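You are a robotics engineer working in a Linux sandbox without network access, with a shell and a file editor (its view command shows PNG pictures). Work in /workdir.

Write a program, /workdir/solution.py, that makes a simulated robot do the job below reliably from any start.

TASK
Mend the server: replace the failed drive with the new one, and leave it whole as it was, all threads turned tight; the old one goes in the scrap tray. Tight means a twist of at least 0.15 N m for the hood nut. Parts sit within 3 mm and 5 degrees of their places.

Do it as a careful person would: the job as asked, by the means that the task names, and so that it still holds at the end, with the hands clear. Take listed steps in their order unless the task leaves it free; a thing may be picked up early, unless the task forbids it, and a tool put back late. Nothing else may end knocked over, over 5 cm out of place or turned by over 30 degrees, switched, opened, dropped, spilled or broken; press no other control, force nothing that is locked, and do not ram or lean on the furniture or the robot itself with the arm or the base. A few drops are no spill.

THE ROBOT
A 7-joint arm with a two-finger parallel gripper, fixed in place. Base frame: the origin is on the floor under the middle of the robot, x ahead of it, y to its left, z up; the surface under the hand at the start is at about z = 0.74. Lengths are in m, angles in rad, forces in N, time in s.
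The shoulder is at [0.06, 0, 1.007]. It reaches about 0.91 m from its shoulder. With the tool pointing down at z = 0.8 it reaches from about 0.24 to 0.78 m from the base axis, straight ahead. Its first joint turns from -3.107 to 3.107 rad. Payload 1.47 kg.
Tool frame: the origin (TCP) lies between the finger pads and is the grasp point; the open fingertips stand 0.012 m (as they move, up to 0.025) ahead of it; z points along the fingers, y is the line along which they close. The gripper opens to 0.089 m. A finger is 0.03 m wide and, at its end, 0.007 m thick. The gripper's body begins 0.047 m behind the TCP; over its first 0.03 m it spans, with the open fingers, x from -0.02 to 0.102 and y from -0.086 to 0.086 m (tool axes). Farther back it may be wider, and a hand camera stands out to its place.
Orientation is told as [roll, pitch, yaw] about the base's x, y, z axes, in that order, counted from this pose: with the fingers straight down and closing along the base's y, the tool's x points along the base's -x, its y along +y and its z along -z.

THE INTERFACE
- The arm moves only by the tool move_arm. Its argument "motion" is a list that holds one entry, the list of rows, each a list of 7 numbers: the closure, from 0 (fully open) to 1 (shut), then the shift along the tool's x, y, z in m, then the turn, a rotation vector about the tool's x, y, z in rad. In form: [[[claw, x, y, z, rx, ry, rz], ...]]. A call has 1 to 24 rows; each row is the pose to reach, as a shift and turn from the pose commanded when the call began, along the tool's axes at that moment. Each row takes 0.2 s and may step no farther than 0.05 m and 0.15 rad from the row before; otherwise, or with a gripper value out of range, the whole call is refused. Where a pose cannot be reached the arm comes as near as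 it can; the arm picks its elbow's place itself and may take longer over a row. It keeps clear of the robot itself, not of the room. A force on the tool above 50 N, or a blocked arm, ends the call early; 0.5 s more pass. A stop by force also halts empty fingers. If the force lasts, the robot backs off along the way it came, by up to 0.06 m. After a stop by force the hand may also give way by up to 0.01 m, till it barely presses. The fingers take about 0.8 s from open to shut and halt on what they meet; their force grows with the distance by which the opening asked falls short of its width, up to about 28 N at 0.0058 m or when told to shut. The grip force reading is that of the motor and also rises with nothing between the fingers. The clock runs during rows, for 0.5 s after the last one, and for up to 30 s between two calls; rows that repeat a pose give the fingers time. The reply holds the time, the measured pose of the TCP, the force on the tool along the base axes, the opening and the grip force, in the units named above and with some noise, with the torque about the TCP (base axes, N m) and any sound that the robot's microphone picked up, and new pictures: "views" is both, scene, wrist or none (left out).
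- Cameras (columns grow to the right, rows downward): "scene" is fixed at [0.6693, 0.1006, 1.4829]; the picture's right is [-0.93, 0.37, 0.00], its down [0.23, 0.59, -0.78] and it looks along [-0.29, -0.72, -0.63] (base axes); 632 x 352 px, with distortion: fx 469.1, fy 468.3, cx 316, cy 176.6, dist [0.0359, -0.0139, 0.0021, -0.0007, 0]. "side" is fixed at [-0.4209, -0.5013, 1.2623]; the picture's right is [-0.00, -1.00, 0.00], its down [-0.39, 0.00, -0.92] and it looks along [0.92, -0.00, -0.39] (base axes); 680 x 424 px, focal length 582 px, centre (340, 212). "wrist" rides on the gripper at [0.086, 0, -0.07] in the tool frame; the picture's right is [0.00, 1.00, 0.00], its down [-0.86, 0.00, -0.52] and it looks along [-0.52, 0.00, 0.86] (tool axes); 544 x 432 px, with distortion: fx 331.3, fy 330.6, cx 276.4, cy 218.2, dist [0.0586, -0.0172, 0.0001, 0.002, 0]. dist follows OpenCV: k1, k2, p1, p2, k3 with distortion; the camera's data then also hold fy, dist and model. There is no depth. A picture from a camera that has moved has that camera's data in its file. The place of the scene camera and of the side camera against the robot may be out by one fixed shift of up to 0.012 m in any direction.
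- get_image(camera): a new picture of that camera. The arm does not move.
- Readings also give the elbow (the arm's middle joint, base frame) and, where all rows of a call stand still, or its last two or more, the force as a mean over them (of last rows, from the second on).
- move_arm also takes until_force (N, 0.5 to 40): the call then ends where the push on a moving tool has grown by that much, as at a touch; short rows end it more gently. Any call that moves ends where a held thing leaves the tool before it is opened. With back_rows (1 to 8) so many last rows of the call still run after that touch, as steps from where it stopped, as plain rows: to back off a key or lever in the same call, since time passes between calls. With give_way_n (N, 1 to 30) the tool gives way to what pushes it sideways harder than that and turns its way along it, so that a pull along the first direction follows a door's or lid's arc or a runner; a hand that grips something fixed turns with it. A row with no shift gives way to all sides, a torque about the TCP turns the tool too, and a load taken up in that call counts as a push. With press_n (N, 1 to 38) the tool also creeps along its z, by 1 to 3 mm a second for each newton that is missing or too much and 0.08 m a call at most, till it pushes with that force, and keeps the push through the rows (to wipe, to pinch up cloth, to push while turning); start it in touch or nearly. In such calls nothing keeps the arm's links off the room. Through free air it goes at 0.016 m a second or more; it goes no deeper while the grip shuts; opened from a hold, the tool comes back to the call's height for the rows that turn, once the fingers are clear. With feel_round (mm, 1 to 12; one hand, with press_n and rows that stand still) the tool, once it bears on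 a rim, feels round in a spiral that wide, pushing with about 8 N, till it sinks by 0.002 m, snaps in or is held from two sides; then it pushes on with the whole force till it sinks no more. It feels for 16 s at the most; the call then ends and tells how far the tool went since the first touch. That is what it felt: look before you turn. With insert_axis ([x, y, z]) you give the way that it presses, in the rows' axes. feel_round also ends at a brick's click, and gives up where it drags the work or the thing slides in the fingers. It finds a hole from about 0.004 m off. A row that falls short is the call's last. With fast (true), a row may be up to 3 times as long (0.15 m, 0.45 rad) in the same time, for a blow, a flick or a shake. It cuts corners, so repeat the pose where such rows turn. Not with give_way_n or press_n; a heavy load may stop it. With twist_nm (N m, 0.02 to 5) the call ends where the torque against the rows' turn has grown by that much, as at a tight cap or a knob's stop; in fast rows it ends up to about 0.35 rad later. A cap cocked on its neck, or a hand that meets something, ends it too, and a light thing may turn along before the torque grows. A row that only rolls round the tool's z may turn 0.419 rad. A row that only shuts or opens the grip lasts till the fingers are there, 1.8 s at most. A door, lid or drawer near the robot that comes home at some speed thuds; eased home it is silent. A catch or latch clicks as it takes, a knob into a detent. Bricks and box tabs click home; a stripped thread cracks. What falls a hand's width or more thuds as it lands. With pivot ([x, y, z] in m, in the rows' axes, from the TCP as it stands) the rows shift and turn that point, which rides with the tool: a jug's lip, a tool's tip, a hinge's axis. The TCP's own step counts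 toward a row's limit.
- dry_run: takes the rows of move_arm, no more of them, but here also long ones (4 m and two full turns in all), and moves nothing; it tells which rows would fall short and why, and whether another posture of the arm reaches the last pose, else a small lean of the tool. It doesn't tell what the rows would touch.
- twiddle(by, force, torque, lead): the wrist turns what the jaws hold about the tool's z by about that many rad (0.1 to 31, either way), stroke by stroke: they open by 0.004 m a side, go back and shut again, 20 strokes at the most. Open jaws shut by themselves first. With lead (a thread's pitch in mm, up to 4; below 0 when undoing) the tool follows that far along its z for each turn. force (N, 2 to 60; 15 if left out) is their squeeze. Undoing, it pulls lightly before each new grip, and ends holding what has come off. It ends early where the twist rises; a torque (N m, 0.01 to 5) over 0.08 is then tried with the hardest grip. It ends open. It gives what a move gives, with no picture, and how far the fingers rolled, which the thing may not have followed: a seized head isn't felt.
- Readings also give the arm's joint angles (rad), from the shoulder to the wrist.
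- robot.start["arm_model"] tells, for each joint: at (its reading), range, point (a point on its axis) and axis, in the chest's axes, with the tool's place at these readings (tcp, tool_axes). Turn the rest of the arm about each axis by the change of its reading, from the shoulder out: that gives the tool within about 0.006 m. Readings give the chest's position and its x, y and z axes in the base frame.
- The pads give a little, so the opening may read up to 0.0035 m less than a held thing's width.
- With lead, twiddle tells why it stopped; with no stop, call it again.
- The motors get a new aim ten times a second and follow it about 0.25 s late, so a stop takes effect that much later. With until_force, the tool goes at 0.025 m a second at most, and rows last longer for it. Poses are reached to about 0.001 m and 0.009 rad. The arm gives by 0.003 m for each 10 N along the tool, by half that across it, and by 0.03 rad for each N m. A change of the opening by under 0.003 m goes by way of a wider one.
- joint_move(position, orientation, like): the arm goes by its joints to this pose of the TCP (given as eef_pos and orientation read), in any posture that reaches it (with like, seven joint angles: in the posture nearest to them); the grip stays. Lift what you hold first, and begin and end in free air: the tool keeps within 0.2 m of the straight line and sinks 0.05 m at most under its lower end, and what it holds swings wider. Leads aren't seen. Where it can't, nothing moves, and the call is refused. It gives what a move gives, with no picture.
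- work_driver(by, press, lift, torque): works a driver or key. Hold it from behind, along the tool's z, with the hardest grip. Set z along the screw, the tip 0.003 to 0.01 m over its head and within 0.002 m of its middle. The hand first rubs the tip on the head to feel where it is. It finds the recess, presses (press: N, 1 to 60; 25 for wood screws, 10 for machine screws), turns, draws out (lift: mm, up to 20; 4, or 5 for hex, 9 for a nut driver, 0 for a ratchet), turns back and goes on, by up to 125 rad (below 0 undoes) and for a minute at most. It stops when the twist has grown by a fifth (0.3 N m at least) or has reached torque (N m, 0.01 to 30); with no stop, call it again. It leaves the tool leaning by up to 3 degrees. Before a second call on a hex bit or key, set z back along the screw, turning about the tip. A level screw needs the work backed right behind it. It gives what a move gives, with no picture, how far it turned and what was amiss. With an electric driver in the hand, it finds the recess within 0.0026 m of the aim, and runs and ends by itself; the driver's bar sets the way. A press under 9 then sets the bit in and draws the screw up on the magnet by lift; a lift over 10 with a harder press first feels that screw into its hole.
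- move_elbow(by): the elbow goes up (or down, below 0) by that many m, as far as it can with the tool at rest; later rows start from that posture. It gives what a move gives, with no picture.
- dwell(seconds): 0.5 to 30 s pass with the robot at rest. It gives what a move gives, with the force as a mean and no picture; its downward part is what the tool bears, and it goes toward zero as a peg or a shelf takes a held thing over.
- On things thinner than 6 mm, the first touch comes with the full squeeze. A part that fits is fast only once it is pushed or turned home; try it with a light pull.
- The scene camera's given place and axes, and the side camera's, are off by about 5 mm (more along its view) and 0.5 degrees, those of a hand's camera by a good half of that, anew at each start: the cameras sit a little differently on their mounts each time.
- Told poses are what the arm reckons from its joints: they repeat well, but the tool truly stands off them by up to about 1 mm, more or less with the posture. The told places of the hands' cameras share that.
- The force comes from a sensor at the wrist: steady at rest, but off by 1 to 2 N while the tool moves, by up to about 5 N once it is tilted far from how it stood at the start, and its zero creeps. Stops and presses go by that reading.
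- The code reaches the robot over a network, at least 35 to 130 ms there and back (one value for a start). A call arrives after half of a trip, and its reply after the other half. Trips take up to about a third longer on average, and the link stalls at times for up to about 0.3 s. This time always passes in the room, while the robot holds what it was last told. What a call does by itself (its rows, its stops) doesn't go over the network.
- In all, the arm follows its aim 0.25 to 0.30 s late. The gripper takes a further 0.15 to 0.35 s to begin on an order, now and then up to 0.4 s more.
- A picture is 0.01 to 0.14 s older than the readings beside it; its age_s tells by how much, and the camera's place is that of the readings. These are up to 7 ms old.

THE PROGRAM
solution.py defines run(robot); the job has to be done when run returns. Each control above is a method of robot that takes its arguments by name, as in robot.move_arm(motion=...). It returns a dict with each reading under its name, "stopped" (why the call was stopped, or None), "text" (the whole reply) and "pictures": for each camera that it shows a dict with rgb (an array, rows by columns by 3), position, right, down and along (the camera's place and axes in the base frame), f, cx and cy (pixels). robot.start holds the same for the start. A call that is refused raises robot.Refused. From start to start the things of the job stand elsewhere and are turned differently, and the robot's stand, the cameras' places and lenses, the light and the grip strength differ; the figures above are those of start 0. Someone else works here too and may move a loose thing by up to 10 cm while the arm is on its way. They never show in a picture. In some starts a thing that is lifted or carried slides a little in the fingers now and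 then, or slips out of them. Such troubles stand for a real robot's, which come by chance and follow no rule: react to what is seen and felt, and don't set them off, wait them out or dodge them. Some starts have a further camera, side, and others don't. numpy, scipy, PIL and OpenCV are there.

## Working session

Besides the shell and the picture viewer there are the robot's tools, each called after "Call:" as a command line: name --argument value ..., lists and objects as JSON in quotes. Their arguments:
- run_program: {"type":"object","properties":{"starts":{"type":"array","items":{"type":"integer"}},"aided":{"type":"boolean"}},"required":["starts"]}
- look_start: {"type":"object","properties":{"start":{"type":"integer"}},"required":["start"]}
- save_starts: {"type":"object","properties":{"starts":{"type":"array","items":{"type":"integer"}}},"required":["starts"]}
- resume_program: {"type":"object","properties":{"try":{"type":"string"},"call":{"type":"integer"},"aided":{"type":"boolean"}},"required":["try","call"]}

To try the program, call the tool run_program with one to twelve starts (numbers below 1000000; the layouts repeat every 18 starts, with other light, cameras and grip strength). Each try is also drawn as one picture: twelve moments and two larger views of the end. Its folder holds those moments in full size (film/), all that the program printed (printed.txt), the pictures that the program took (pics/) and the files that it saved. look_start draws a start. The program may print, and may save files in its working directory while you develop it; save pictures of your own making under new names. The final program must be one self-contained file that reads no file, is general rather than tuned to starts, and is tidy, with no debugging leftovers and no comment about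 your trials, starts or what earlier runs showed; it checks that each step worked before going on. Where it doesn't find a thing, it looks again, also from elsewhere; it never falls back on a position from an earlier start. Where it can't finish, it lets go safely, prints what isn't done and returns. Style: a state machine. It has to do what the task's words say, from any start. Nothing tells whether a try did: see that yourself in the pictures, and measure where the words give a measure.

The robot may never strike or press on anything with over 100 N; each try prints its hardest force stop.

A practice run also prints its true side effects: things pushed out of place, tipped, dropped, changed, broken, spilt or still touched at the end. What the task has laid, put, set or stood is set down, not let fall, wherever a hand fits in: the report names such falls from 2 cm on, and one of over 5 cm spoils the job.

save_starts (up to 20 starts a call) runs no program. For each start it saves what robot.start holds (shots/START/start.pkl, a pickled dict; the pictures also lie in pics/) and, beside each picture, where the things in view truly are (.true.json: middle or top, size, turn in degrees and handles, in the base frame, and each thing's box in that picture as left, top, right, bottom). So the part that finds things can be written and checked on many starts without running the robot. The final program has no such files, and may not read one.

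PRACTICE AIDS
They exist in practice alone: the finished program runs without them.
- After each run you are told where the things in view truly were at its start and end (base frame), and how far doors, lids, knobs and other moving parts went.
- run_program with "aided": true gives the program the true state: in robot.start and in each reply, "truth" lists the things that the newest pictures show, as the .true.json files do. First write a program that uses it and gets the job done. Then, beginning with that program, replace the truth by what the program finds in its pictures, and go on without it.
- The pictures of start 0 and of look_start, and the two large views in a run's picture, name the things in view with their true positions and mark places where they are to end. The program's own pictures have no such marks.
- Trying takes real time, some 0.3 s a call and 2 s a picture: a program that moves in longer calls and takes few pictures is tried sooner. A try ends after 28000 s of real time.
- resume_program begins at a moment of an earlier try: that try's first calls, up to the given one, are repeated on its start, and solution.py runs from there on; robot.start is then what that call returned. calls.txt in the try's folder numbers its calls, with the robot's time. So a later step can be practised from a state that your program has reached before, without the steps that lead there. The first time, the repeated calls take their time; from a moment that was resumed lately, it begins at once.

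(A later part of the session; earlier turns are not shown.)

```bash
cd /workdir && sed -n 1,400p src/b_job.py
```

```text
class Camera:
    """The wrist camera, and how it sits on the tool."""

    def __init__(self, robot, arm):
        self.robot, self.arm = robot, arm
        picture = robot.start["pictures"]["wrist"]
        self.told = arm.pose.inverse() @ Pose(picture["position"], camera_axes(picture))
        self.mount = self.told

    def look(self):
        picture = self.robot.get_image(camera="wrist")["pictures"]["wrist"]
        tool = Pose(self.arm.pose.p, camera_axes(picture) @ self.told.R.T)
        return View(picture, tool @ self.mount, tool, self.arm.opening)

    def aimed_at(self, point, distance, yaw, tilt=0.45, roll=0.0):
        """The tool's pose that has a point in the free part of the picture, above the fingers."""
        turn = at(0, 0, 0, yaw).nudged((0, 0, 0, roll, 0, 0)) @ hand((0, 0, 0), 0, tilt)
        return Pose(point - turn(self.told((0, -0.17 * distance, distance))), turn.R)

    def calibrate(self, sightings, server):
        """Sets the mount so that views of the hood from all sides agree, and the fingers show
        where they are. Gives the server's pose and the pixels by which the edges still miss."""
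        rims = [view.match(view.edges_of(hood_top, pose), pose, 2) for view, pose in sightings]
        views, fingers = [view for view, _ in sightings], []

        def misses(x):
            for view in views:
                view.camera = view.tool @ self.told.nudged(x[:6])
            return np.concatenate([rim(server.nudged(x[6:12])) - x[12] for rim in rims]
                                  + [finger(view.tool) for finger, view in zip(fingers, views)])

        x, spread = np.zeros(13), [0.005] * 3 + [0.01] * 3 + [0.02] * 3 + [0.002, 0.002, 0.1, 1]
        for scale in (20, 5, 1):
            x = robust_solve(misses, x, spread, scale)
        fingers += [view.match(finger_edges(view.opening), view.tool, 4) for view in views]
        for scale in (2, 0.6):
            x = robust_solve(misses, x, spread, scale)
        self.mount = self.told.nudged(x[:6])
        return server.nudged(x[6:12]).upright(), np.median(np.abs(misses(x)))


# ---------------------------------------------------------------- the arm

class Setback(Exception):
    """A step didn't work out."""


class Awkward(Setback):
    """A part lies so that it can't be taken in a grip that the job needs."""

    def __init__(self, part):
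        super().__init__(f"the {part.name} lies awkwardly")
        self.part = part


class Arm:
    """Moves the tool to poses in the base frame, and notices when a held thing is gone.

    pose is where the tool is; aim is the commanded pose, from which the rows count.
    """

    def __init__(self, robot):
        self.robot, self.claw, self.held_width = robot, 0.0, None
        self.note(robot.start)

    def note(self, reply):
        turn = Rotation.from_euler("xyz", reply["orientation"]).as_matrix()
        self.pose = self.aim = Pose(reply["eef_pos"], turn @ FINGERS_DOWN)
        self.opening, self.joints = reply["opening"], reply["joint angles"]
        stop = reply["stopped"] or ""
        if self.held_width and (abs(self.opening - self.held_width) > 0.004 or "left the" in stop):
            self.held_width = None
            raise Setback("the part isn't in the fingers")
        return stop

    def move(self, poses, **options):
        rows = [[self.claw, *self.aim.nudge_to(pose).tolist()] for pose in poses]
        return self.note(self.robot.move_arm(motion=[rows], **options))

    def follow(self, poses, **options):
        """Goes through the poses; tells whether it was stopped on the way."""
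        if self.move(poses, **options):
            return True
        miss = self.pose.nudge_to(poses[-1])
        if np.linalg.norm(miss[:3]) > 0.01 or np.linalg.norm(miss[3:]) > 0.1:
            raise Setback("the arm doesn't reach")
        self.aim = self.pose.nudged(0.75 * miss)
        return False

    def roll_at(self, pose):
        """About where the last joint stands at a pose."""
        return wrap(azimuth(pose(WRIST) - SHOULDER) - pose.yaw + math.pi)

    def strain(self, pose):
        """How near a pose is to the limits of the arm: 0 for well within, 1 for at them."""
        stretch = np.linalg.norm(pose(WRIST) - SHOULDER)
        return max(0, (stretch - 0.66) / 0.04, (0.35 - stretch) / 0.1,
                   (abs(self.roll_at(pose)) - 2.3) / 0.5, (math.acos(-pose.R[2, 2] * 0.999) - 1) / 0.2)

    def swing(self, target):
        """Goes to a pose by the joints, into the posture with the elbow up."""
        self.note(self.robot.joint_move(
            position=target.p.tolist(),
            orientation=Rotation.from_matrix(target.R @ FINGERS_DOWN).as_euler("xyz").tolist(),
            like=[azimuth(target.p), 0.0, 0.0, 1.7, 0.0, 1.4, self.roll_at(target)]))

    def raise_elbow(self):
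        self.note(self.robot.move_elbow(by=0.3))

    def go(self, target, step=0.035, **options):
        """Goes straight to a pose, turning the way that keeps the last joint in its range.

        Tells whether it was stopped on the way.
        """
        start, spin = self.aim, wrap(target.yaw - self.aim.yaw)
        roll = self.joints[6] - spin + wrap(azimuth(target.p) - azimuth(start.p))
        if abs(roll) > max(2.9, abs(self.joints[6]) + 0.1):
            spin += math.copysign(math.tau, roll)
        lean = Rotation.from_matrix(start.R.T @ rot(-UP * spin) @ target.R).as_rotvec()
        shift = target.p - start.p
        count = math.ceil(max(np.linalg.norm(shift) / step,
                              (abs(spin) + np.linalg.norm(lean)) / 0.145, 1))
        path = [Pose(start.p + t * shift, rot(UP * spin * t) @ start.R @ rot(lean * t))
                for t in np.arange(1, count + 1) / count]
        return any(self.follow(path[i:i + 23] + path[i:i + 23][-1:], **options)
                   for i in range(0, count, 23))

    def feel(self, target, force=4, step=0.004):
        """Goes gently toward a pose; tells whether something stands in the way."""
        for _ in range(5):
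            before = self.pose.p
            if not self.go(target, step, until_force=force):
                return False
            if np.linalg.norm(self.pose.p - before) < 0.001:
                break
            step = 0.002
        return True

    def ease_down(self, target):
        """Comes down to a pose in short steps, each of which lessens the last one's miss.

        Tells whether it got there.
        """
        for height in (0.008, 0.003, 0):
            if self.feel(backed_off(target, height), step=0.005):
                break
        return np.linalg.norm(self.pose.p - target.p) < 0.0025

    def feel_round(self, press):
        """Presses down and feels round for the opening that the held thing has missed."""
        self.move([self.aim] * 3, press_n=press, feel_round=3,
                  insert_axis=(self.aim.R.T @ -UP).tolist())

    def grip(self, width):
        self.claw, self.held_width = 1.0, width
        self.follow([self.aim] * 2)

    def open(self, opening):
        self.claw, self.held_width = 1 - opening / FULL_OPENING, None
        self.follow([self.aim] * 2)

    def twiddle(self, way, **options):
        """Turns the nut on (1) or off (-1) for a while; gives the reason for an early stop."""
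        self.held_width = None
        stop = self.note(self.robot.twiddle(by=31 * way, lead=way, force=20, **options))
        self.claw = 1 - self.opening / FULL_OPENING
        return stop


# ---------------------------------------------------------------- the job

FOOT = (0, 0, -DRIVE_LENGTH)
BESIDE_THE_SERVER = 0.12  # where a held drive shows against the board
TIGHTENING_TORQUE = 0.25
MOST_SETBACKS = 7
LOOKOUTS = [at(x, y, 0.06) for x in (-0.25, -0.1, 0.1, 0.25) for y in (-0.08, 0.09)]

Step = namedtuple("Step", "next if_empty_handed aim")
STEPS = {
    "find_server": Step("calibrate", "find_server", "find the server"),
    "calibrate": Step("survey", "find_server", "measure the server"),
    "survey": Step("unscrew_nut", "survey", "find the tray and the new drive"),
    "unscrew_nut": Step("park_nut", "unscrew_nut", "unscrew the hood nut"),
    "park_nut": Step("lift_hood", "unscrew_nut", "put the nut aside"),
    "lift_hood": Step("park_hood", "lift_hood", "lift the hood off"),
    "park_hood": Step("pull_old_drive", "lift_hood", "put the hood aside"),
    "pull_old_drive": Step("scrap_old_drive", "pull_old_drive", "pull the failed drive"),
    "scrap_old_drive": Step("fetch_new_drive", "pull_old_drive", "lay it in the scrap tray"),
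    "fetch_new_drive": Step("insert_new_drive", "fetch_new_drive", "fetch the new drive"),
    "insert_new_drive": Step("press_new_drive", "fetch_new_drive", "put it in the empty bay"),
    "press_new_drive": Step("fetch_hood", "fetch_new_drive", "press it home"),
    "fetch_hood": Step("fit_hood", "fetch_hood", "fetch the hood"),
    "fit_hood": Step("fetch_nut", "fetch_hood", "put the hood back on"),
    "fetch_nut": Step("start_nut", "fetch_nut", "fetch the nut"),
    "start_nut": Step("tighten_nut", "fetch_nut", "set it on the stud"),
    "tighten_nut": Step("done", "fetch_nut", "turn it tight"),
}
DETOUR = {
    "lift_awkward_part": Step("set_part_right", "resume", "lift a part that lies awkwardly"),
    "set_part_right": Step("resume", "resume", "set that part down better"),
}


class Job:
    """The state machine. Each state is a method that checks its own work; it may name the
    state to go to in place of the next one, or raise a Setback."""

    def __init__(self, robot):
        self.robot, self.arm = robot, Arm(robot)
        self.camera = Camera(robot, self.arm)
        self.server = self.stand = self.bay = self.tip = self.board_shade = None
        self.places, self.lost = {}, set()
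        self.part = self.grip = self.held = self.targets = self.awkward = None
        self.setbacks, self.random = Counter(), np.random.default_rng(0)

    def run(self):
        state = step = "find_server"
        while state != "done" and max(self.setbacks.values(), default=0) < MOST_SETBACKS:
            entry = (STEPS | DETOUR)[state]
            try:
                state = getattr(self, state)() or entry.next
            except (Setback, self.robot.Refused) as trouble:
                print(f"Trying to {entry.aim}: {trouble}")
                self.setbacks[state] += 1
                if isinstance(trouble, Awkward):
                    state, self.awkward = "lift_awkward_part", trouble.part
                elif not self.arm.held_width:
                    self.note_loss()
                    state = entry.if_empty_handed
            state = step if state == "resume" else state
            step = step if state in DETOUR else state
        self.withdraw()
        left = list(STEPS)[list(STEPS).index(step):] if step in STEPS else []
        print("Not done: " + "; ".join(STEPS[s].aim for s in left) if left else "Job done.")

    # -- getting about

    @property
    def board(self):
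        return self.server.raised(-SERVER_HEIGHT)

    @property
    def stud(self):
        return self.server @ at(STUD_X, 0, 0)

    @property
    def good_drives(self):
        return [self.server @ bay for bay in BAYS if bay is not self.bay]

    def obstacles(self, but):
        """The poses and blocks of all that is known to stand on the bench, but for one thing."""
        return ([(self.server, SERVER_BLOCKS + BENCH_BLOCKS)]
                + [(pose, DRIVE_BLOCKS) for pose in self.good_drives]
                + [(self.stand, STAND_BLOCKS)] * bool(self.stand)
                + [(pose, thing.blocks) for thing, pose in self.places.items()
                   if thing is not but and thing not in self.lost])

    def clear_height(self, *tools):
        """The TCP's height at which the hand passes over everything, with what it holds turned
        as it is now, as at any of these poses, or hanging free. A lost part may stand high."""
        tops = [self.server.p[2] + (0.13 if self.lost - {TRAY} else 0.022)]
        tops += [pose(points_in(thing.blocks))[:, 2].max() for thing, pose in self.places.items()
                 if thing is not self.part and thing not in self.lost]
        points = self.held(self.part.points) if self.part else np.zeros((1, 3))
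        downs = [unit(points.mean(0) - PADS)] + [-tool.R[2] for tool in (self.arm.pose, *tools)]
        return max(tops) + 0.015 + max(0.03, (points @ np.transpose(downs)).max())

    def rise(self, step=0.02, *tools):
        height = self.clear_height(*tools)
        if self.arm.pose.p[2] < height - 0.005:
            self.arm.go(self.arm.aim.at_height(height), step)

    def fly_over(self, target):
        """Goes to a pose, or to above it if it is lower than the clear height."""
        self.rise(0.02, target)
        if abs(self.arm.joints[2]) > 0.7:
            self.arm.raise_elbow()
        if self.arm.go(target.at_height(max(target.p[2], self.clear_height(target)))):
            raise Setback("the arm was stopped on its way")

    def travel(self, target):
        self.fly_over(target)
        if self.arm.aim.p[2] > target.p[2] + 0.002 and self.arm.go(target, until_force=10):
            raise Setback("the arm was stopped on its way down")

    def crowding(self, part, pose, grip):
        """How little room the open hand has at a grip on a part: 0 for plenty, inf for none."""
        tool = pose @ grip.tool
        total = self.arm.strain(tool)
        if total > 1:
            return math.inf
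        fingers, body = hand_points(grip.opening)
        for place, blocks in [(pose, part.blocks), (self.server @ LEAFLET, [LEAFLET_BLOCK]),
                              *self.obstacles(part)]:
            for points, least, plenty in ((fingers, 0.0005, 0.005), (body, 0.004, 0.016)):
                gap = gaps((place.inverse() @ tool)(points), blocks).min()
                if gap < least:
                    return math.inf
                total += max(0, 1 - gap / plenty) * (place is not pose)
        return total

    def roomy(self, part, pose, grips):
        """The grips on a part for which there is room, each with its crowding. Earlier ones
        count as a little better, and the more went wrong, the more is left to chance."""
        chance = 0.1 * sum(self.setbacks[state] for state in DETOUR)
        costs = [self.crowding(part, pose, grip) + k / len(grips) / 2 + chance * self.random.random()
                 for k, grip in enumerate(grips)]
        return [(costs[k], grips[k]) for k in np.argsort(costs) if costs[k] < math.inf]

    def best_move(self, part, pose, targets):
        """The grip and the target for the least crowded move of a part, or None."""
        grips = self.roomy(part, pose, part.grips_at(pose))[:40]
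        cost, *move = min(
            ((cost + k / len(targets) + self.crowding(part, target.raised(0.008), grip), grip, target)
             for (cost, grip), (k, target) in product(grips, enumerate(targets))),
            key=first, default=(math.inf,))
        return move if cost < math.inf else None

    def plan_move(self, part, pose, places):
        """A move of a part to one of the places after which it can be taken as the job needs;
        else the first of two such moves; else any move; else None."""
        goals = [place for side in places for place in side if self.roomy(part, place, part.grips)]
        direct = self.best_move(part, pose, goals)
        moves = [direct] if direct else [
            move for side, k in product(places, range(3))
            if (move := self.best_move(part, pose, side[k::3]))]
        return direct or next((move for move in moves if self.best_move(part, move[1], goals)),
                              moves[0] if moves else None)

    # -- looking

    def look(self, thing=None):
        """Takes a picture, and notes what hides things in it: the held part and, if it is taken
        to find a thing, all the others."""
        view = self.camera.look()
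        view.screens += [(self.held_pose(), self.part.blocks)] if self.part else []
        view.screens += self.obstacles(thing) if thing else []
        return view

    def look_at(self, pose, distance, thing=None, tilt=0.45, roll=0.0):
        """Looks down on a pose, at the nearest tilt at which the arm is at ease."""
        tilts = sorted(np.arange(0, 0.95, 0.05), key=lambda other: abs(other - tilt))
        stances = [self.camera.aimed_at(pose.p, distance, self.server.yaw + FACING, other, roll)
                   for other in tilts]
        stance = min(stances, key=lambda stance: max(
            self.arm.strain(stance), (0.38 - np.linalg.norm(stance(WRIST)[:2])) / 0.1))
        self.fly_over(stance)
        return self.look(thing)

    def search_level(self, thing, place):
        """Looks for an upright thing on the level of a place, also from other sides."""
        for x, y, distance in ((0, 0, 0.3), (-0.14, -0.03, 0.36), (0.14, -0.03, 0.36)):
            view = self.look_at(Pose(place.p + self.server.R @ (x, y, 0)), distance, thing)
            pose = view.locate(thing, place, 0.2)
            if pose:
                return pose
        raise Setback(f"the {thing.name} isn't to be seen")

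    def search_bench(self, part, place):
        """Looks over the bench for a part's mark, starting at a place, and at each from 3 sides."""
        def distance(point):
            return np.linalg.norm((point - place.p)[:2])

        covers = [(self.server @ LEAFLET, LEAFLET_BLOCK), (self.server, OFF_THE_TABLE)]
        covers += [(pose, TAB + [[0], [0.004]]) for pose in self.good_drives if part is NEW_DRIVE]
        lookouts, tried = [self.board @ pose for pose in LOOKOUTS], []
        self.arm.open(FULL_OPENING)
        for lookout in sorted(lookouts, key=lambda pose: distance(pose.p)):
            view = self.look_at(lookout, 0.36, part)
            seen = marks([view], [view.paints(self.board_shade, covers)], part, lookout, 0.2, (0, 0.001))
            for point in sorted(seen[:3], key=distance):
                if any(np.linalg.norm(point - other) < 0.04 for other in tried):
                    continue
                tried.append(point)
                views = [self.look_at(Pose(point), 0.34, part, tilt, roll)
                         for tilt, roll in ((0.3, -0.35), (0.75, 0), (0.3, 0.35))] + [view]
                paints = [view.paints(self.board_shade, covers) for view in views]
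                for mark in marks(views, paints, part, Pose(point), 0.08, (-0.06, 0.2))[:1]:
                    pose = resting_pose(views, paints, part, mark, self.board, self.obstacles(part))
                    if pose:
                        return pose
        raise Setback(f"the {part.name} isn't to be seen")

    def find(self, thing):
        """Where a thing is; a lost one is searched for."""
        if thing in self.lost:
            search = self.search_bench if isinstance(thing, Part) else self.search_level
            self.places[thing] = search(thing, self.places[thing])
            self.lost.remove(thing)
        return self.places[thing]

    def confirm(self, thing, within):
        """Sees that an upright thing is within so much of its known place; gives the view."""
        view, place = self.look(thing), self.places[thing]
        pose = view.locate(thing, place, 0.11, turn=0.5)
        if not pose:
            self.lost.add(thing)
            raise Setback(f"the {thing.name} isn't where it should be")
```

```bash
cd /workdir && sed -n 401,780p src/b_job.py
```

```text
        self.places[thing] = pose
        if np.linalg.norm(pose.p - place.p) > within:
            raise Setback(f"the {thing.name} has moved")
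        return view

    def find_open_server(self):
        for x, distance in ((0, 0.22), (-0.03, 0.3), (0.03, 0.36)):
            view = self.look_at(self.server @ at(x, 0, 0), distance, tilt=math.radians(20))
            pose = view.locate(OPEN_SERVER, self.server, 0.11)
            if pose:
                self.server = pose
                return view
        raise Setback("the server's bays aren't to be seen")

    def find_places(self, part, sides=(UPRIGHT,)):
        """For each of these sides, the places on the board where a part can be set down."""
        now, wish = self.find(part), self.board @ at(*part.spot, 0)
        for x in (0, 0.2, -0.2):
            view = self.look_at(wish @ at(x, 0, 0), 0.42, part)
            places = [view.free_places(part, side, wish @ at(x, 0, 0), now) for side in sides]
            if places[0]:
                return places
        raise Setback("there is no free place on the board")

    def place_in_tray(self):
        """How the held drive is best laid in the tray: flat, or with its tab a little raised."""
        floor = self.find(TRAY) @ at(0, 0, TRAY_WALL - TRAY_HEIGHT)
        away = math.copysign(math.pi / 2, -(floor.R.T @ floor.p)[1])
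        places = [OLD_DRIVE.resting_at(floor @ at(0, 0, 0, yaw) @ at(-0.003, 0, 0),
                                       rot(Y_AXIS * math.radians(lean)) @ rot(UP * flip))
                  for yaw, lean, flip in product((away, -away), (90, 78), (0, math.pi))]
        return self.easiest(places)

    def easiest(self, places):
        """The place for the held part that leaves the hand most room; earlier ones are better."""
        return places[np.argmin([self.crowding(self.part, place, self.grip) + k / len(places)
                                 for k, place in enumerate(places)])]

    def held_pose(self):
        return self.arm.pose @ self.held

    def see_held(self):
        """Measures how the held part has slid or swung in the fingers, and gives its pose."""
        view, fits = self.camera.look(), []
        pivot = at(*view.tool(PADS), view.tool.yaw)
        lever = pivot.inverse() @ view.tool @ self.held
        for swing in sorted(np.arange(-0.8, 0.81, 0.1), key=abs):
            fits += [fit([view], self.part.whole, pivot.nudged((0, 0, -slide, 0, swing, 0)) @ lever,
                         self.part.play, pivot=pivot) for slide in np.arange(0, 0.021, 0.004)]
            pose, share = max(fits, key=lambda found: found[1])
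            if share > 0.7 or self.part.play is SLID:
                break
        if share > 0.55:
            self.held = view.tool.inverse() @ pose
        return self.held_pose()

    def stands_on_board(self, part):
        rest = part.resting_at(self.board, UPRIGHT)
        return is_upright(self.find(part)) and abs(self.find(part).p[2] - rest.p[2]) < 0.0025

    def lies_in_tray(self, part):
        points = (self.find(TRAY).inverse() @ self.find(part))(part.points)
        return (np.abs(points[:, :2]) - TRAY_HALF).max() < 0.005 and points[:, 2].max() < 0.005

    # -- handling

    def reach_for(self, part, grip=None):
        """Brings the open fingers round a part: in a given grip, or in the one for the job that
        has the most room. A part that stands upright is measured again on the way."""
        self.put_back()
        pose = self.find(part)
        measure = not grip and is_upright(pose) and part is not OLD_DRIVE
        if not grip:
            grips = self.roomy(part, pose, part.grips)
            if not grips:
                raise Awkward(part)
            grip = grips[0][1]
        self.rise()
        self.arm.open(grip.opening)
        self.travel(backed_off(pose @ grip.tool, 0.07))
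        views = [self.confirm(part, 0.012)] if measure else []
        self.arm.go(backed_off(self.places[part] @ grip.tool, 0.06))
        if not self.arm.ease_down(self.places[part] @ grip.tool):
            self.lost.add(part)
            raise Setback(f"something is in the way round the {part.name}")
        if measure:
            views.append(self.confirm(part, 0.003))
            self.places[part] = fit(views, part.whole, self.places[part], AT_ANY_LEVEL)[0]
        self.part, self.grip = part, grip
        self.held = self.arm.pose.inverse() @ self.places[part]

    def lift(self, step):
        """Closes the fingers on the part, eases it out of its seat and lifts it clear."""
        self.arm.grip(self.grip.width)
        self.arm.go(backed_off(self.arm.aim, 0.01), 0.003)
        self.rise(step)

    def let_go(self, clearance=0.015):
        self.places[self.part], self.part = self.held_pose(), None
        self.arm.open(min(self.grip.width + clearance, FULL_OPENING))

    def note_loss(self):
        """The part that the hand was after isn't in it, and so has to be searched for."""
        if self.part:
            self.lost.add(self.part)
            self.let_go()

    def set_down(self, target):
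        """Sets the held part down. If it has swung further than the hand can make up for, its
        lowest point goes down first, and the rest is lowered about that."""
        def above(height):
            points = (turn @ self.held)(part.points)
            low = points[:, 2] < points[:, 2].min() + 0.002
            return Pose((target(part.points) - points)[low].mean(0), turn.R).raised(height)

        part = self.part
        self.fly_over(target @ self.grip.tool)
        self.see_held()
        grip = Grip(self.held.inverse(), self.grip.width)
        if self.crowding(part, target.raised(0.008), grip) == math.inf:
            grip = self.grip
        turn = Pose((0, 0, 0), target.R @ grip.tool.R)
        self.travel(above(0.04))
        self.arm.feel(above(0.012), step=0.005)
        self.arm.feel(above(-0.004), step=0.002)
        swing = Rotation.from_matrix(target.R @ self.see_held().R.T).as_rotvec() @ turn.R[:, 1]
        steps = round(abs(swing) / 0.12)
        for _ in range(steps):
            self.held = Pose(PADS, rot(swing / steps * Y_AXIS)) @ Pose(PADS).inverse() @ self.held
            self.arm.feel(above(-0.002), step=0.003)
        if self.held_pose().p[2] - target.p[2] > 0.012:
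            raise Setback(f"the {part.name} doesn't come down where it should")
        self.let_go()
        self.places[part] = target
        self.rise()

    def park(self):
        """Puts the held part aside, and sees that it stands there."""
        part = self.part
        self.set_down(self.easiest(self.targets))
        self.confirm(part, math.inf)

    def seat(self, target, catch, force):
        """Lowers the held part into its place, at whose mouth it may catch that high above."""
        if not self.arm.ease_down(target.raised(catch + 0.002) @ self.held.inverse()):
            raise Setback(f"something is in the {self.part.name}'s way")
        self.arm.feel(target.raised(-0.006) @ self.held.inverse(), force, step=0.002)
        if self.see_held().p[2] - target.p[2] > catch / 2:
            self.arm.feel_round(10)
            if self.see_held().p[2] - target.p[2] > catch / 2:
                raise Setback(f"the {self.part.name} doesn't go into its place")

    def take_nut(self):
        """Takes the nut, turning it off the stud if it is on it."""
        self.reach_for(NUT)
        axis = self.places[NUT].p[:2]
        if np.linalg.norm(axis - self.stud.p[:2]) < 0.005:
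            for _ in range(6):
                if "come off" in self.arm.twiddle(-1):
                    break
                self.arm.go(hand((*axis, self.arm.pose.p[2]), self.arm.pose.yaw))
            else:
                raise Setback("the nut doesn't come off")
            self.held = self.grip.tool.inverse()
            self.places[NUT] = self.held_pose()
        self.lift(0.012)

    def put_back(self):
        """Puts what the hand still holds back where it came from."""
        if self.part:
            target = self.places[self.part] @ self.held.inverse()
            self.fly_over(target)
            self.arm.feel(target.raised(-0.003))
            self.note_loss()

    def withdraw(self):
        """Frees the hand and takes it clear."""
        for action in (self.put_back, self.note_loss, lambda: self.server and self.arm.go(
                self.arm.aim.at_height(max(self.arm.aim.p[2], self.clear_height() + 0.08)))):
            try:
                action()
            except (Setback, self.robot.Refused) as trouble:
                print(f"Trying to take the hand clear: {trouble}")

    # -- the states

    def find_server(self):
        level = at(0, 0, TABLE_HEIGHT + BOARD_THICKNESS + SERVER_HEIGHT)
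        fixed = [View(p) for name, p in self.robot.start["pictures"].items() if name != "wrist"]
        places = [pose.p for view in fixed if (pose := view.locate(CLOSED_SERVER, level, 0.8))]
        scene = fixed[0].camera
        centre = scene.p + scene.R[:, 2] * (TABLE_HEIGHT - scene.p[2]) / scene.R[2, 2]
        places += [(level @ at(0, 0, 0, azimuth(centre) + turn))((0.6, 0, 0))
                   for turn in (0, 0.5, -0.5)]
        for place in places:
            self.arm.swing(self.camera.aimed_at(place, 0.38, azimuth(-place)))
            self.server = self.camera.look().locate(CLOSED_SERVER, Pose(place), 0.3)
            if self.server:
                return
        raise Setback("the server isn't to be seen")

    def calibrate(self):
        overview = self.camera.aimed_at((0, 0, 0), 0.3, FACING)
        sightings = []
        for stance in (overview, hand((0, -0.05, 0.11), 0), hand((STUD_X, 0, 0.09), FACING),
                       hand((0, -0.05, 0.11), math.pi)):
            self.travel(self.server @ stance)
            view = self.camera.look()
            pose = view.locate(CLOSED_SERVER, self.server, 0.03)
            if not pose:
                raise Setback("the hood isn't where it was seen")
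            sightings.append((view, pose))
        self.server, miss = self.camera.calibrate(sightings, self.server)
        if miss > 0.5:
            raise Setback("the views of the hood don't agree")
        self.places = {NUT: self.stud.raised(NUT_HEIGHT), HOOD: self.server}

    def survey(self):
        self.stand = self.search_level(NEW_DRIVE, self.board @ at(0.18, 0, DRIVE_LENGTH))
        self.places[NEW_DRIVE] = self.stand
        self.places[TRAY] = self.search_level(TRAY, self.board @ at(0.27, 0, TRAY_HEIGHT))
        view = self.look_at(self.board @ at(*NUT.spot, 0), 0.36)
        points = self.board(grid(0.4, 0.16) - (0, 0.02, 0))
        self.board_shade = np.median(shade(view.colours(points)[view.shows(points)]), 0)

    def unscrew_nut(self):
        if self.stands_on_board(NUT):
            return "lift_hood"
        self.targets, = self.find_places(NUT)
        self.take_nut()

    def park_nut(self):
        self.park()

    def lift_hood(self):
        if self.stands_on_board(HOOD):
            return "pull_old_drive"
        self.targets, = self.find_places(HOOD)
        self.reach_for(HOOD)
        self.lift(0.01)

    def park_hood(self):
        self.park()

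    def pull_old_drive(self):
        if not self.bay:
            view = self.find_open_server()
            failed = [bay for bay in BAYS if is_red(view, self.server @ bay)]
            if len(failed) != 1:
                raise Setback("no drive has the red tab of a failed one")
            self.bay = failed[0]
            self.places[OLD_DRIVE] = self.server @ self.bay
        if OLD_DRIVE in self.lost:
            self.lost.add(TRAY)
        if self.lies_in_tray(OLD_DRIVE):
            return "fetch_new_drive"
        self.reach_for(OLD_DRIVE)
        self.lift(0.01)

    def scrap_old_drive(self):
        """The drive hides what is under it, so the tray is checked from beside it on the way."""
        tool = self.place_in_tray() @ self.grip.tool
        self.fly_over(Pose(tool.p + self.server.R @ (-0.17, 0.05, 0), tool.R))
        self.confirm(TRAY, math.inf)
        self.set_down(self.place_in_tray())
        flat = levelled(self.places[OLD_DRIVE])
        flat = flat.at_height(self.places[TRAY].p[2] + TRAY_WALL - TRAY_HEIGHT + 0.0085)
        view = self.look_at(Pose(self.places[TRAY].p), 0.34)
        self.places[OLD_DRIVE], share = fit([view], OLD_DRIVE.whole, flat, ON_A_LEVEL, (20, 10, 5, 2))
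        if share < 0.6 or not self.lies_in_tray(OLD_DRIVE):
            self.lost.add(OLD_DRIVE)
            raise Setback("the drive isn't seen to lie in the tray")

    def fetch_new_drive(self):
        offset = (self.server @ self.bay).nudge_to(self.find(NEW_DRIVE))
        if (np.abs(offset) < (0.005, 0.005, 0.02, 0.1, 0.1, 0.2)).all():
            return "press_new_drive"
        self.reach_for(NEW_DRIVE)
        self.lift(0.008)

    def insert_new_drive(self):
        catch = DRIVE_LENGTH - TAB_LEVEL + DECK_LEVEL
        self.fly_over(self.server @ at(BESIDE_THE_SERVER, 0, 0) @ self.grip.tool)
        self.see_held()
        if np.linalg.norm((self.grip.tool @ self.held)(FOOT) - FOOT) > 0.005:
            self.targets, = self.find_places(NEW_DRIVE)
            self.park()
            raise Setback("the drive has slid in the fingers and needs a new grip")
        self.server = self.look().locate(OPEN_SERVER, self.server, 0.11) or self.server
        target = self.server @ self.bay
        self.travel(target.raised(catch + 0.03) @ self.held.inverse())
        self.arm.feel(target.raised(catch + 0.008) @ self.held.inverse())
        self.arm.feel(target.raised(catch + 0.002) @ self.held.inverse())
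        self.arm.feel(target.raised(0.006) @ self.held.inverse(), 5)
        if self.held_pose().p[2] - target.p[2] > 0.03:
            self.arm.feel_round(8)
            if self.held_pose().p[2] - target.p[2] > 0.03:
                raise Setback("the drive doesn't go into its bay")
        self.arm.go(self.arm.aim.raised(-0.014), 0.001, until_force=12)
        self.let_go(0.008)

    def press_new_drive(self):
        tab = self.server @ self.bay
        self.rise()
        self.arm.open(0.0)
        press = tab @ hand((0, 0, fingertip(0)), FACING)
        self.travel(press.raised(0.03))
        self.arm.feel(press.raised(0.004))
        self.arm.go(press.raised(-0.008), 0.001, until_force=10)
        height = self.arm.pose.p[2] - press.p[2]
        self.rise()
        self.arm.open(0.03)
        view = self.find_open_server()
        if abs(height) > 0.004 or not is_green(view, self.server @ self.bay):
            self.lost.add(NEW_DRIVE)
            raise Setback("the new drive isn't level with the others")
        self.places[NEW_DRIVE] = self.server @ self.bay

    def fetch_hood(self):
        self.reach_for(HOOD)
        self.lift(0.015)

    def fit_hood(self):
        self.travel(self.server.raised(0.06) @ self.held.inverse())
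        self.see_held()
        self.seat(self.server, 0.017, 5)
        self.let_go()
        self.rise()
        self.places[HOOD] = self.server
        self.confirm(HOOD, 0.003)

    def fetch_nut(self):
        self.take_nut()

    def start_nut(self):
        self.travel(self.stud.raised(0.09) @ NUT.grips[0].tool)
        self.see_held()
        self.tip = self.camera.look().locate(STUD, self.stud.raised(STUD_HEIGHT), 0.003)
        if not self.tip:
            raise Setback("the stud isn't to be seen")
        target = self.tip.raised(THREAD_LENGTH + NUT_HEIGHT - STUD_HEIGHT)
        self.seat(at(*target.p, self.held_pose().yaw), STUD_HEIGHT - THREAD_LENGTH, 4)

    def tighten_nut(self):
        for _ in range(6):
            if "torque asked" in self.arm.twiddle(1, torque=TIGHTENING_TORQUE):
                break
            self.arm.go(hand((*self.tip.p[:2], self.server.p[2] + 0.03), self.arm.pose.yaw))
        else:
            raise Setback("the nut doesn't come tight")
        self.let_go()
        self.travel(self.stud.raised(0.07) @ NUT.grips[0].tool)
        seated = self.tip.raised(NUT_HEIGHT - STUD_HEIGHT)
        pose = recognise([self.camera.look()], NUT, [seated], UP_AND_DOWN)
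        if not pose or abs(pose.p[2] - seated.p[2]) > 0.002:
            self.lost.add(NUT)
            raise Setback("the nut isn't down on the hood")

    def lift_awkward_part(self):
        part = self.awkward
        self.put_back()
        move = self.plan_move(part, self.find(part), self.find_places(part, part.sides))
        if not move:
            self.lost.add(part)
            raise Setback(f"there is no room to grip the {part.name}")
        grip, *self.targets = move
        self.reach_for(part, grip)
        self.lift(0.01)

    def set_part_right(self):
        self.set_down(self.targets[0])
        self.lost.add(self.awkward)


def run(robot):
    Job(robot).run()
```

```bash
cd /workdir && cp -r src tmp/src_v5 && sed -n 365,384p src/a_vision.py && cat src/z_debug.py && cat dev/o3.py dev/o1.py && cat tmp/cases.txt | cut -c1-600 && cat sm.sh lg.sh && ./build.sh final
```

```text
def drive_skin(paint):
    return np.vstack([box_skin(TAB, paint, 0.009), box_skin(WHITE_TIP, Paint.pale, 0.01),
                      box_skin(LABELS, Paint.pale, 0.016, [0]),
                      box_skin(CASE, Paint.dark, 0.014, [1, 2])])


def hood_skin():
    top = box_skin(HOOD_SHELL, Paint.pale, 0.02, [2])
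    return np.vstack([top[top[:, 5] > 0], box_skin(HOOD_SHELL, Paint.grey, 0.02),
                      box_skin(HANDLE, Paint.dark, 0.014)])


def has_handle(view, pose):
    handle = view.colours(pose(grid(0.015, 0.003, 0.018, 0.003) + (HANDLE_X, 0, 0)))
    return np.median(handle) < 0.75 * np.median(view.colours(pose(grid(0.07, 0.04))))


def has_nut(view, pose):
    return has_handle(view, pose) and is_blue(view, pose @ at(STUD_X, 0, NUT_HEIGHT))


# ================= debug appendix (not in the final program)
import warnings as _w; _w.simplefilter('ignore')
import pickle as _pk, sys as _sys, traceback as _tb
_LOG = open('log.txt', 'w'); _REC = []
def _log(*a): print(*a, file=_LOG, flush=True)
def _vec(P): return np.round(np.r_[P.p * 1000, np.degrees(Rotation.from_matrix(P.R).as_euler('xyz'))], 1).tolist()
class _Rec:
    def __init__(s, r): s._r = r; s.start = r.start; s.Refused = r.Refused; s.n = 0; _REC.append(('start', {}, _strip(r.start)))
    def __getattr__(s, name):
        def call(**kw):
            res = getattr(s._r, name)(**kw); s.n += 1
            _REC.append((name, kw, _strip(res)))
            ex = [l for l in res['text'].split('\n') if l.startswith(('heard', 'stopped', 'fingers', 'strokes', 'felt', 'feel', 'short', 'row')) or 'short' in l or 'touch' in l]
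            opts = {k: v for k, v in kw.items() if k not in ('motion', 'position', 'orientation', 'like', 'insert_axis')}
            if name == 'get_image': _log(s.n, 'PIC', res.get('eef_pos'))
            else: _log(s.n, name[:4], len(kw.get('motion', [[]])[0]), opts or '', res['t'], res['eef_pos'], res['orientation'], 'F', res.get('mean force', res['force']), 'w', res['opening'], 'J', np.round(res['joint angles'], 1)[[0, 1, 2, 6]].tolist(), '; '.join(ex)[:260].replace('the force on the tool changed by as much as was asked; the commanded pose now lies on the row\'s line, as far along as the tool got', 'FORCE'))
            return res
        return call
def _strip(res):
    res = dict(res); res['pictures'] = {k: {a: b for a, b in v.items() if a != 'rgb'} for k, v in (res.get('pictures') or {}).items()}
    return res
def _wrap_states():
    for n in list(STEPS) + list(DETOUR) + ['withdraw']:
        def w(f, n=n):
            def g(self):
                _log('==', n)
                try: return f(self)
                except Setback as e:
                    _log('!! SETBACK', n, e); raise
            return g
        setattr(Job, n, w(getattr(Job, n)))
_wrap_states()
_rec0 = recognise; _fit0 = fit; _FITS = []; _JOB = []
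def fit(*a, **k):
    r = _fit0(*a, **k); _FITS.append(r); return r
def recognise(views, thing, *a, **k):
    _FITS.clear(); P = _rec0(views, thing, *a, **k); S = _JOB[0].server
    q = [f[1] for f in _FITS if f[0] is P]
    other = max([0] + [f[1] for f in _FITS if P is None or np.linalg.norm(f[0].p - P.p) > 0.002 or (thing.turn and np.linalg.norm(f[0].nudge_to(P)[3:]) > 0.1)])
    _log('   see', thing.name, 'NONE' if P is None else '%.2f %s' % (q[0], _vec(S.inverse() @ P if S else P)), 'other %.2f' % other)
    return P
_held0 = Job.see_held
def _held(self, *a):
    _FITS.clear(); P = _held0(self, *a)
    _log('   held', self.part.name, '%.2f' % max(f[1] for f in _FITS), _vec(self.server.inverse() @ P), 'slip', _vec(self.grip.tool @ self.held)); return P
Job.see_held = _held
_lift0 = Job.lift
def _lift(self, step):
    _log('   take', self.part.name, _vec(self.server.inverse() @ self.places[self.part]), 'w', self.grip.width, 'off', _vec(self.grip.tool @ self.held)); _lift0(self, step)
Job.lift = _lift
_TN = {'nut': ('hood nut', -0.009), 'hood': ('server hood', -0.01), 'failed drive': ('failed drive', -0.062), 'new drive': ('drive', -0.062)}
def _tilt(P): return round(math.degrees(math.acos(np.clip(P.R[2, 2], -1, 1))))
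_rest0 = resting_pose
def resting_pose(views, paints, part, mark, *a):
    _FITS.clear(); P = _rest0(views, paints, part, mark, *a); S = _JOB[0].server; n, z = _TN[part.name]
    T = [t for x in _REC[-4:] for t in x[2].get('truth', []) if t['name'] == n]; c = mark if P is None else P((0, 0, z))
    T = sorted(T, key=lambda t: np.linalg.norm(t['centre'] - c))[:1]
    _log('   FOUND', part.name, 'NONE %.2f' % max([0] + [f[1] for f in _FITS]) if P is None else '%.2f tilt %d yaw %d' % ([f[1] for f in _FITS if f[0] is P][0], _tilt(P), math.degrees(wrap(P.yaw - S.yaw))), np.round(S.inverse()(c) * 1000).astype(int).tolist(),
         *[('err', np.round((c - t['centre']) * 1000).astype(int).tolist(), 'true tilt', t.get('tilt', 0)) for t in T])
    _SNAP.append(dict(call=_JOB[0].robot.n, part=part.name, mark=mark, obstacles=[(p.p, p.R, b) for p, b in a[1]], shade=_JOB[0].board_shade)); _pk.dump(_SNAP, open('snap.pkl', 'wb'))
    return P
_SNAP = []
_plan0 = Job.plan_move
def _plan(self, part, pose, places):
    import time; t0 = time.time(); m = _plan0(self, part, pose, places); S = self.server
    def tl(P): T = S.inverse() @ P @ m[0].tool; return 'yaw %d tilt %d' % (math.degrees(T.yaw), math.degrees(math.asin(-T.R[2, 0])))
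    _log('   PLAN', [len(p) for p in places], m and ('w', m[0].width, 'pick', tl(pose), 'place', tl(m[1]), np.round(S.inverse()(m[1].p) * 1000).tolist(), _tilt(m[1]), 'goal' if self.roomy(part, m[1], part.grips) else 'mid'), '%.0fs' % (time.time() - t0))
    return m
Job.plan_move = _plan
_cal0 = Camera.calibrate
def _cal(self, *a):
    r = _cal0(self, *a); _log('   mount', _vec(self.told.inverse() @ self.mount), 'server', _vec(r[0]), 'miss %.2f' % r[1]); return r
Camera.calibrate = _cal
def run(robot):
    job = Job(_Rec(robot)); _JOB.append(job)
    try: job.run()
    except Exception: _log(_tb.format_exc()); print(_tb.format_exc()[-1200:])
    finally: _pk.dump(_REC, open('rec.pkl', 'wb'))
exec(open('/workdir/dev/o2.py').read().split("\nif __name__")[0])
def tilt(P): return round(math.degrees(math.acos(np.clip(P.R[2,2],-1,1))))
for name,k in (('020s41',5),('020s38',2)):
  r=Run(name); S=r.server; v0=int(re.search(r'== unscrew_nut\n(?:\d+ move.*\n)*(\d+) PIC',r.log)[1]); v1=int(re.search(r'== lift_hood\n(?:\d+ move.*\n)*(\d+) PIC',r.log)[1])
  for part,xy,side,yaw in eval(sys.argv[1]):
    j=fake(k,BAYS[2]); j.server=S; j.places[HOOD]=HOOD.resting_at(j.board@at(*HOOD.spot,0),UPRIGHT)
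    v=r.view(v1 if part is HOOD else v0); v.screens+=j.obstacles(part); P=part.resting_at(j.board@at(*xy,0,math.radians(yaw)),side); t0=time.time()
    places=[v.free_places(part,s,j.board@at(*part.spot,0),P) for s in part.sides]; o=[name,part.name,xy,tilt(P),yaw,[len(p) for p in places]]
    for _ in range(4):
        if j.roomy(part,P,part.grips): o+=['OK']; break
        m=j.plan_move(part,P,places)
        if not m: o+=['NONE']; break
        o+=['w%d'%(m[0].width*1000),tl(S,P,m[0]),'->',tl(S,m[1],m[0]),'t%d |'%tilt(m[1])]; P=m[1]
    print(*o,'%.0fs'%(time.time()-t0))
exec(open('/workdir/dev/lib.py').read())
import json
def layout(k):
    T={}
    for f in glob.glob(f'/workdir/shots/{k}/pics/*.true.json'):
        d=json.load(open(f)); 
        for v in d.values():
            if isinstance(v,list):
                for t in v: T.setdefault(t['name'],[]).append(t)
    h=T['server hood'][0]; S=at(*h['centre'][:2],0.89,math.radians(h['yaw']))
    d=[t for t in T['drive'] if abs(S.inverse()(t['centre'])[0])>0.1][0]; tr=T['scrap tray'][0]
    return S,at(*d['centre'][:2],0.872,math.radians(d['yaw'])),at(*tr['top'][:2],0.776,math.radians(tr['yaw']+90))
def fake(k,bay=None):
    j=object.__new__(Job); j.arm=object.__new__(Arm); j.server,j.stand,tray=layout(k); j.bay=bay; j.lost=set(); j.part=None
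    j.places={NUT:j.stud.raised(NUT_HEIGHT),HOOD:j.server,NEW_DRIVE:j.stand,TRAY:tray}; j.setbacks=Counter(); j.random=np.random.default_rng(0)
    return j
if __name__=='__main__':
  for k in range(18):
    j=fake(k); S=j.server; t0=time.time(); f=lambda L:[round(c,2) for c,_ in L][:2]
    o=[k,np.round(S.p[:2],2).tolist(),'nut',f(j.roomy(NUT,j.places[NUT],NUT.grips))]
    j.places[NUT]=NUT.resting_at(j.board@at(*NUT.spot,0),UPRIGHT); o+=['parked',f(j.roomy(NUT,j.places[NUT],NUT.grips)),'hood',f(j.roomy(HOOD,S,HOOD.grips))]
    j.places[HOOD]=HOOD.resting_at(j.board@at(*HOOD.spot,0),UPRIGHT); o+=['parked',f(j.roomy(HOOD,j.places[HOOD],HOOD.grips)),'old']
    for b in BAYS: j.bay=b; o+=[f(j.roomy(OLD_DRIVE,S@b,OLD_DRIVE.grips))]
    o+=['new',f(j.roomy(NEW_DRIVE,j.stand,NEW_DRIVE.grips)),round(time.time()-t0,1)]
    print(*o)
[(NEW_DRIVE,(0.13,-0.12),X_UP,0),(NEW_DRIVE,(0.0,-0.11),X_DOWN,170),(NEW_DRIVE,(0.12,-0.1),X_DOWN,60),(NEW_DRIVE,(0.12,-0.1),Y_UP,80),(NEW_DRIVE,(0.06,-0.107),UPRIGHT,0),(OLD_DRIVE,(0.0,-0.11),X_UP,10),(OLD_DRIVE,(0.12,-0.12),X_UP,90),(OLD_DRIVE,(0.12,-0.12),X_UP,-90),(OLD_DRIVE,(0.12,-0.1),Y_UP,80),(NUT,(0.15,-0.1),X_UP,20),(NUT,(0.15,-0.1),UPSIDE_DOWN,20),(NUT,(0.0,-0.07),X_UP,20),(NUT,(0.0,-0.07),UPRIGHT,20),(HOOD,(-0.22,0),UPSIDE_DOWN,10),(HOOD,(-0.22,0),Y_UP,10)]
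#!/bin/sh
# sm.sh run... : trouble summary of runs
for r in "$@"; do echo "## $r"; awk '/^[0-9]+ /{n=$1} /INJECT|!!|FOUND|PLAN|Traceback|Error/{print n ":" $0}' runs/$r/log.txt | sed 's/, /,/g; s/   / /; s/!! SETBACK/!!/' | cut -c1-${W:-165}; done
#!/bin/sh
# lg.sh run from to : compact log lines between call numbers
awk -v a=$2 -v b=$3 '/^[0-9]+ /{n=$1} n>=a && n<=b' runs/$1/log.txt | sed -e "s/{'until_force': \([0-9]*\)}/uf\1/; s/PIC None/PIC/; s/, /,/g; s/stopped in row/stop/" | cut -c1-${4:-190}
1603 solution.py
```

Call:
run_program --starts '[200,201,202,203]'

```text
start 200: the program ran to its end; ended at 664 s after 187 calls; force stops 0; side effects: none; picture: runs/022_start200/film.png
truly, at the start (base frame, m): server hood middle [0.3, -0.441, 0.879], turned -135.0 degrees; drive middle [0.208, -0.59, 0.81], turned -135.0 degrees; hood nut middle [0.257, -0.484, 0.899], turned -135.0 degrees; scrap tray top [0.045, -0.597, 0.752], turned -45.0 degrees; scrap tray middle [0.045, -0.597, 0.762], turned -45.0 degrees
truly, at the end (base frame, m): server hood middle [0.3, -0.442, 0.879], turned -135.0 degrees; drive middle [0.301, -0.44, 0.822], turned -135.0 degrees; hood nut middle [0.257, -0.484, 0.899], turned -165.0 degrees; failed drive middle [0.048, -0.6, 0.76], turned 137.0 degrees; scrap tray top [0.045, -0.597, 0.752], turned -45.0 degrees; server middle [0.3, -0.441, 0.825], turned -135.0 degrees; brown work board middle [0.286, -0.427, 0.761], turned -135.0 degrees; scrap tray middle [0.045, -0.597, 0.762], turned -45.0 degrees; leaflet middle [0.572, -0.561, 0.873], turned -136.0 degrees
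Job done.

start 201: the program ran to its end; ended at 698 s after 207 calls; force stops 0; side effects: none; picture: runs/022_start201/film.png
truly, at the start (base frame, m): server hood middle [0.441, -0.512, 0.879], turned -135.0 degrees; drive middle [0.349, -0.661, 0.81], turned -135.0 degrees; hood nut middle [0.399, -0.554, 0.899], turned -135.0 degrees; scrap tray top [0.187, -0.668, 0.752], turned -45.0 degrees; server middle [0.441, -0.512, 0.825], turned -135.0 degrees; brown work board middle [0.427, -0.498, 0.761], turned -135.0 degrees
truly, at the end (base frame, m): server hood middle [0.441, -0.512, 0.879], turned -135.0 degrees; drive middle [0.442, -0.511, 0.822], turned -135.0 degrees; hood nut middle [0.399, -0.554, 0.899], turned -163.0 degrees; failed drive middle [0.188, -0.669, 0.76], turned 141.0 degrees; scrap tray top [0.187, -0.668, 0.752], turned -45.0 degrees; server middle [0.441, -0.512, 0.825], turned -135.0 degrees; brown work board middle [0.427, -0.498, 0.761], turned -135.0 degrees; scrap tray middle [0.187, -0.668, 0.762], turned -45.0 degrees; leaflet middle [0.714, -0.682, 0.873], turned -136.0 degrees
Trying to lift the hood off: the part isn't in the fingers
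Job done.

start 202: the program ran to its end; ended at 685 s after 206 calls; force stops 0; side effects: none; picture: runs/022_start202/film.png
truly, at the start (base frame, m): server hood middle [0.406, -0.406, 0.879], turned -135.0 degrees; drive middle [0.314, -0.554, 0.81], turned -135.0 degrees; hood nut middle [0.363, -0.448, 0.899], turned -135.0 degrees; scrap tray top [0.151, -0.561, 0.752], turned -45.0 degrees; server middle [0.406, -0.406, 0.825], turned -135.0 degrees; scrap tray middle [0.151, -0.561, 0.762], turned -45.0 degrees; brown work board middle [0.392, -0.392, 0.761], turned -135.0 degrees
truly, at the end (base frame, m): server hood middle [0.406, -0.406, 0.879], turned -135.0 degrees; drive middle [0.407, -0.405, 0.822], turned -135.0 degrees; hood nut middle [0.363, -0.448, 0.899], turned -168.0 degrees; failed drive middle [0.153, -0.564, 0.76], turned 135.0 degrees; scrap tray top [0.151, -0.561, 0.752], turned -45.0 degrees; server middle [0.406, -0.406, 0.825], turned -135.0 degrees; brown work board middle [0.392, -0.392, 0.761], turned -135.0 degrees; leaflet middle [0.543, -0.684, 0.873], turned -129.0 degrees; scrap tray middle [0.151, -0.561, 0.762], turned -45.0 degrees
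Trying to fetch the new drive: the part isn't in the fingers
Job done.

start 203: the program ran to its end; ended at 676 s after 187 calls; force stops 0; side effects: none; picture: runs/022_start203/film.png
truly, at the start (base frame, m): server hood middle [0.441, -0.512, 0.879], turned -135.0 degrees; drive middle [0.349, -0.661, 0.81], turned -135.0 degrees; hood nut middle [0.399, -0.554, 0.899], turned -135.0 degrees; scrap tray top [0.187, -0.668, 0.752], turned -45.0 degrees; server middle [0.441, -0.512, 0.825], turned -135.0 degrees
truly, at the end (base frame, m): server hood middle [0.442, -0.512, 0.879], turned -135.0 degrees; drive middle [0.443, -0.511, 0.822], turned -135.0 degrees; hood nut middle [0.399, -0.554, 0.899], turned -163.0 degrees; failed drive middle [0.187, -0.669, 0.76], turned 137.0 degrees; scrap tray top [0.187, -0.668, 0.752], turned -45.0 degrees; server middle [0.441, -0.512, 0.825], turned -135.0 degrees; brown work board middle [0.427, -0.498, 0.761], turned -135.0 degrees; scrap tray middle [0.187, -0.668, 0.762], turned -45.0 degrees; leaflet middle [0.709, -0.684, 0.873], turned -125.0 degrees
Trying to put the hood aside: the part isn't in the fingers
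Job done.
```

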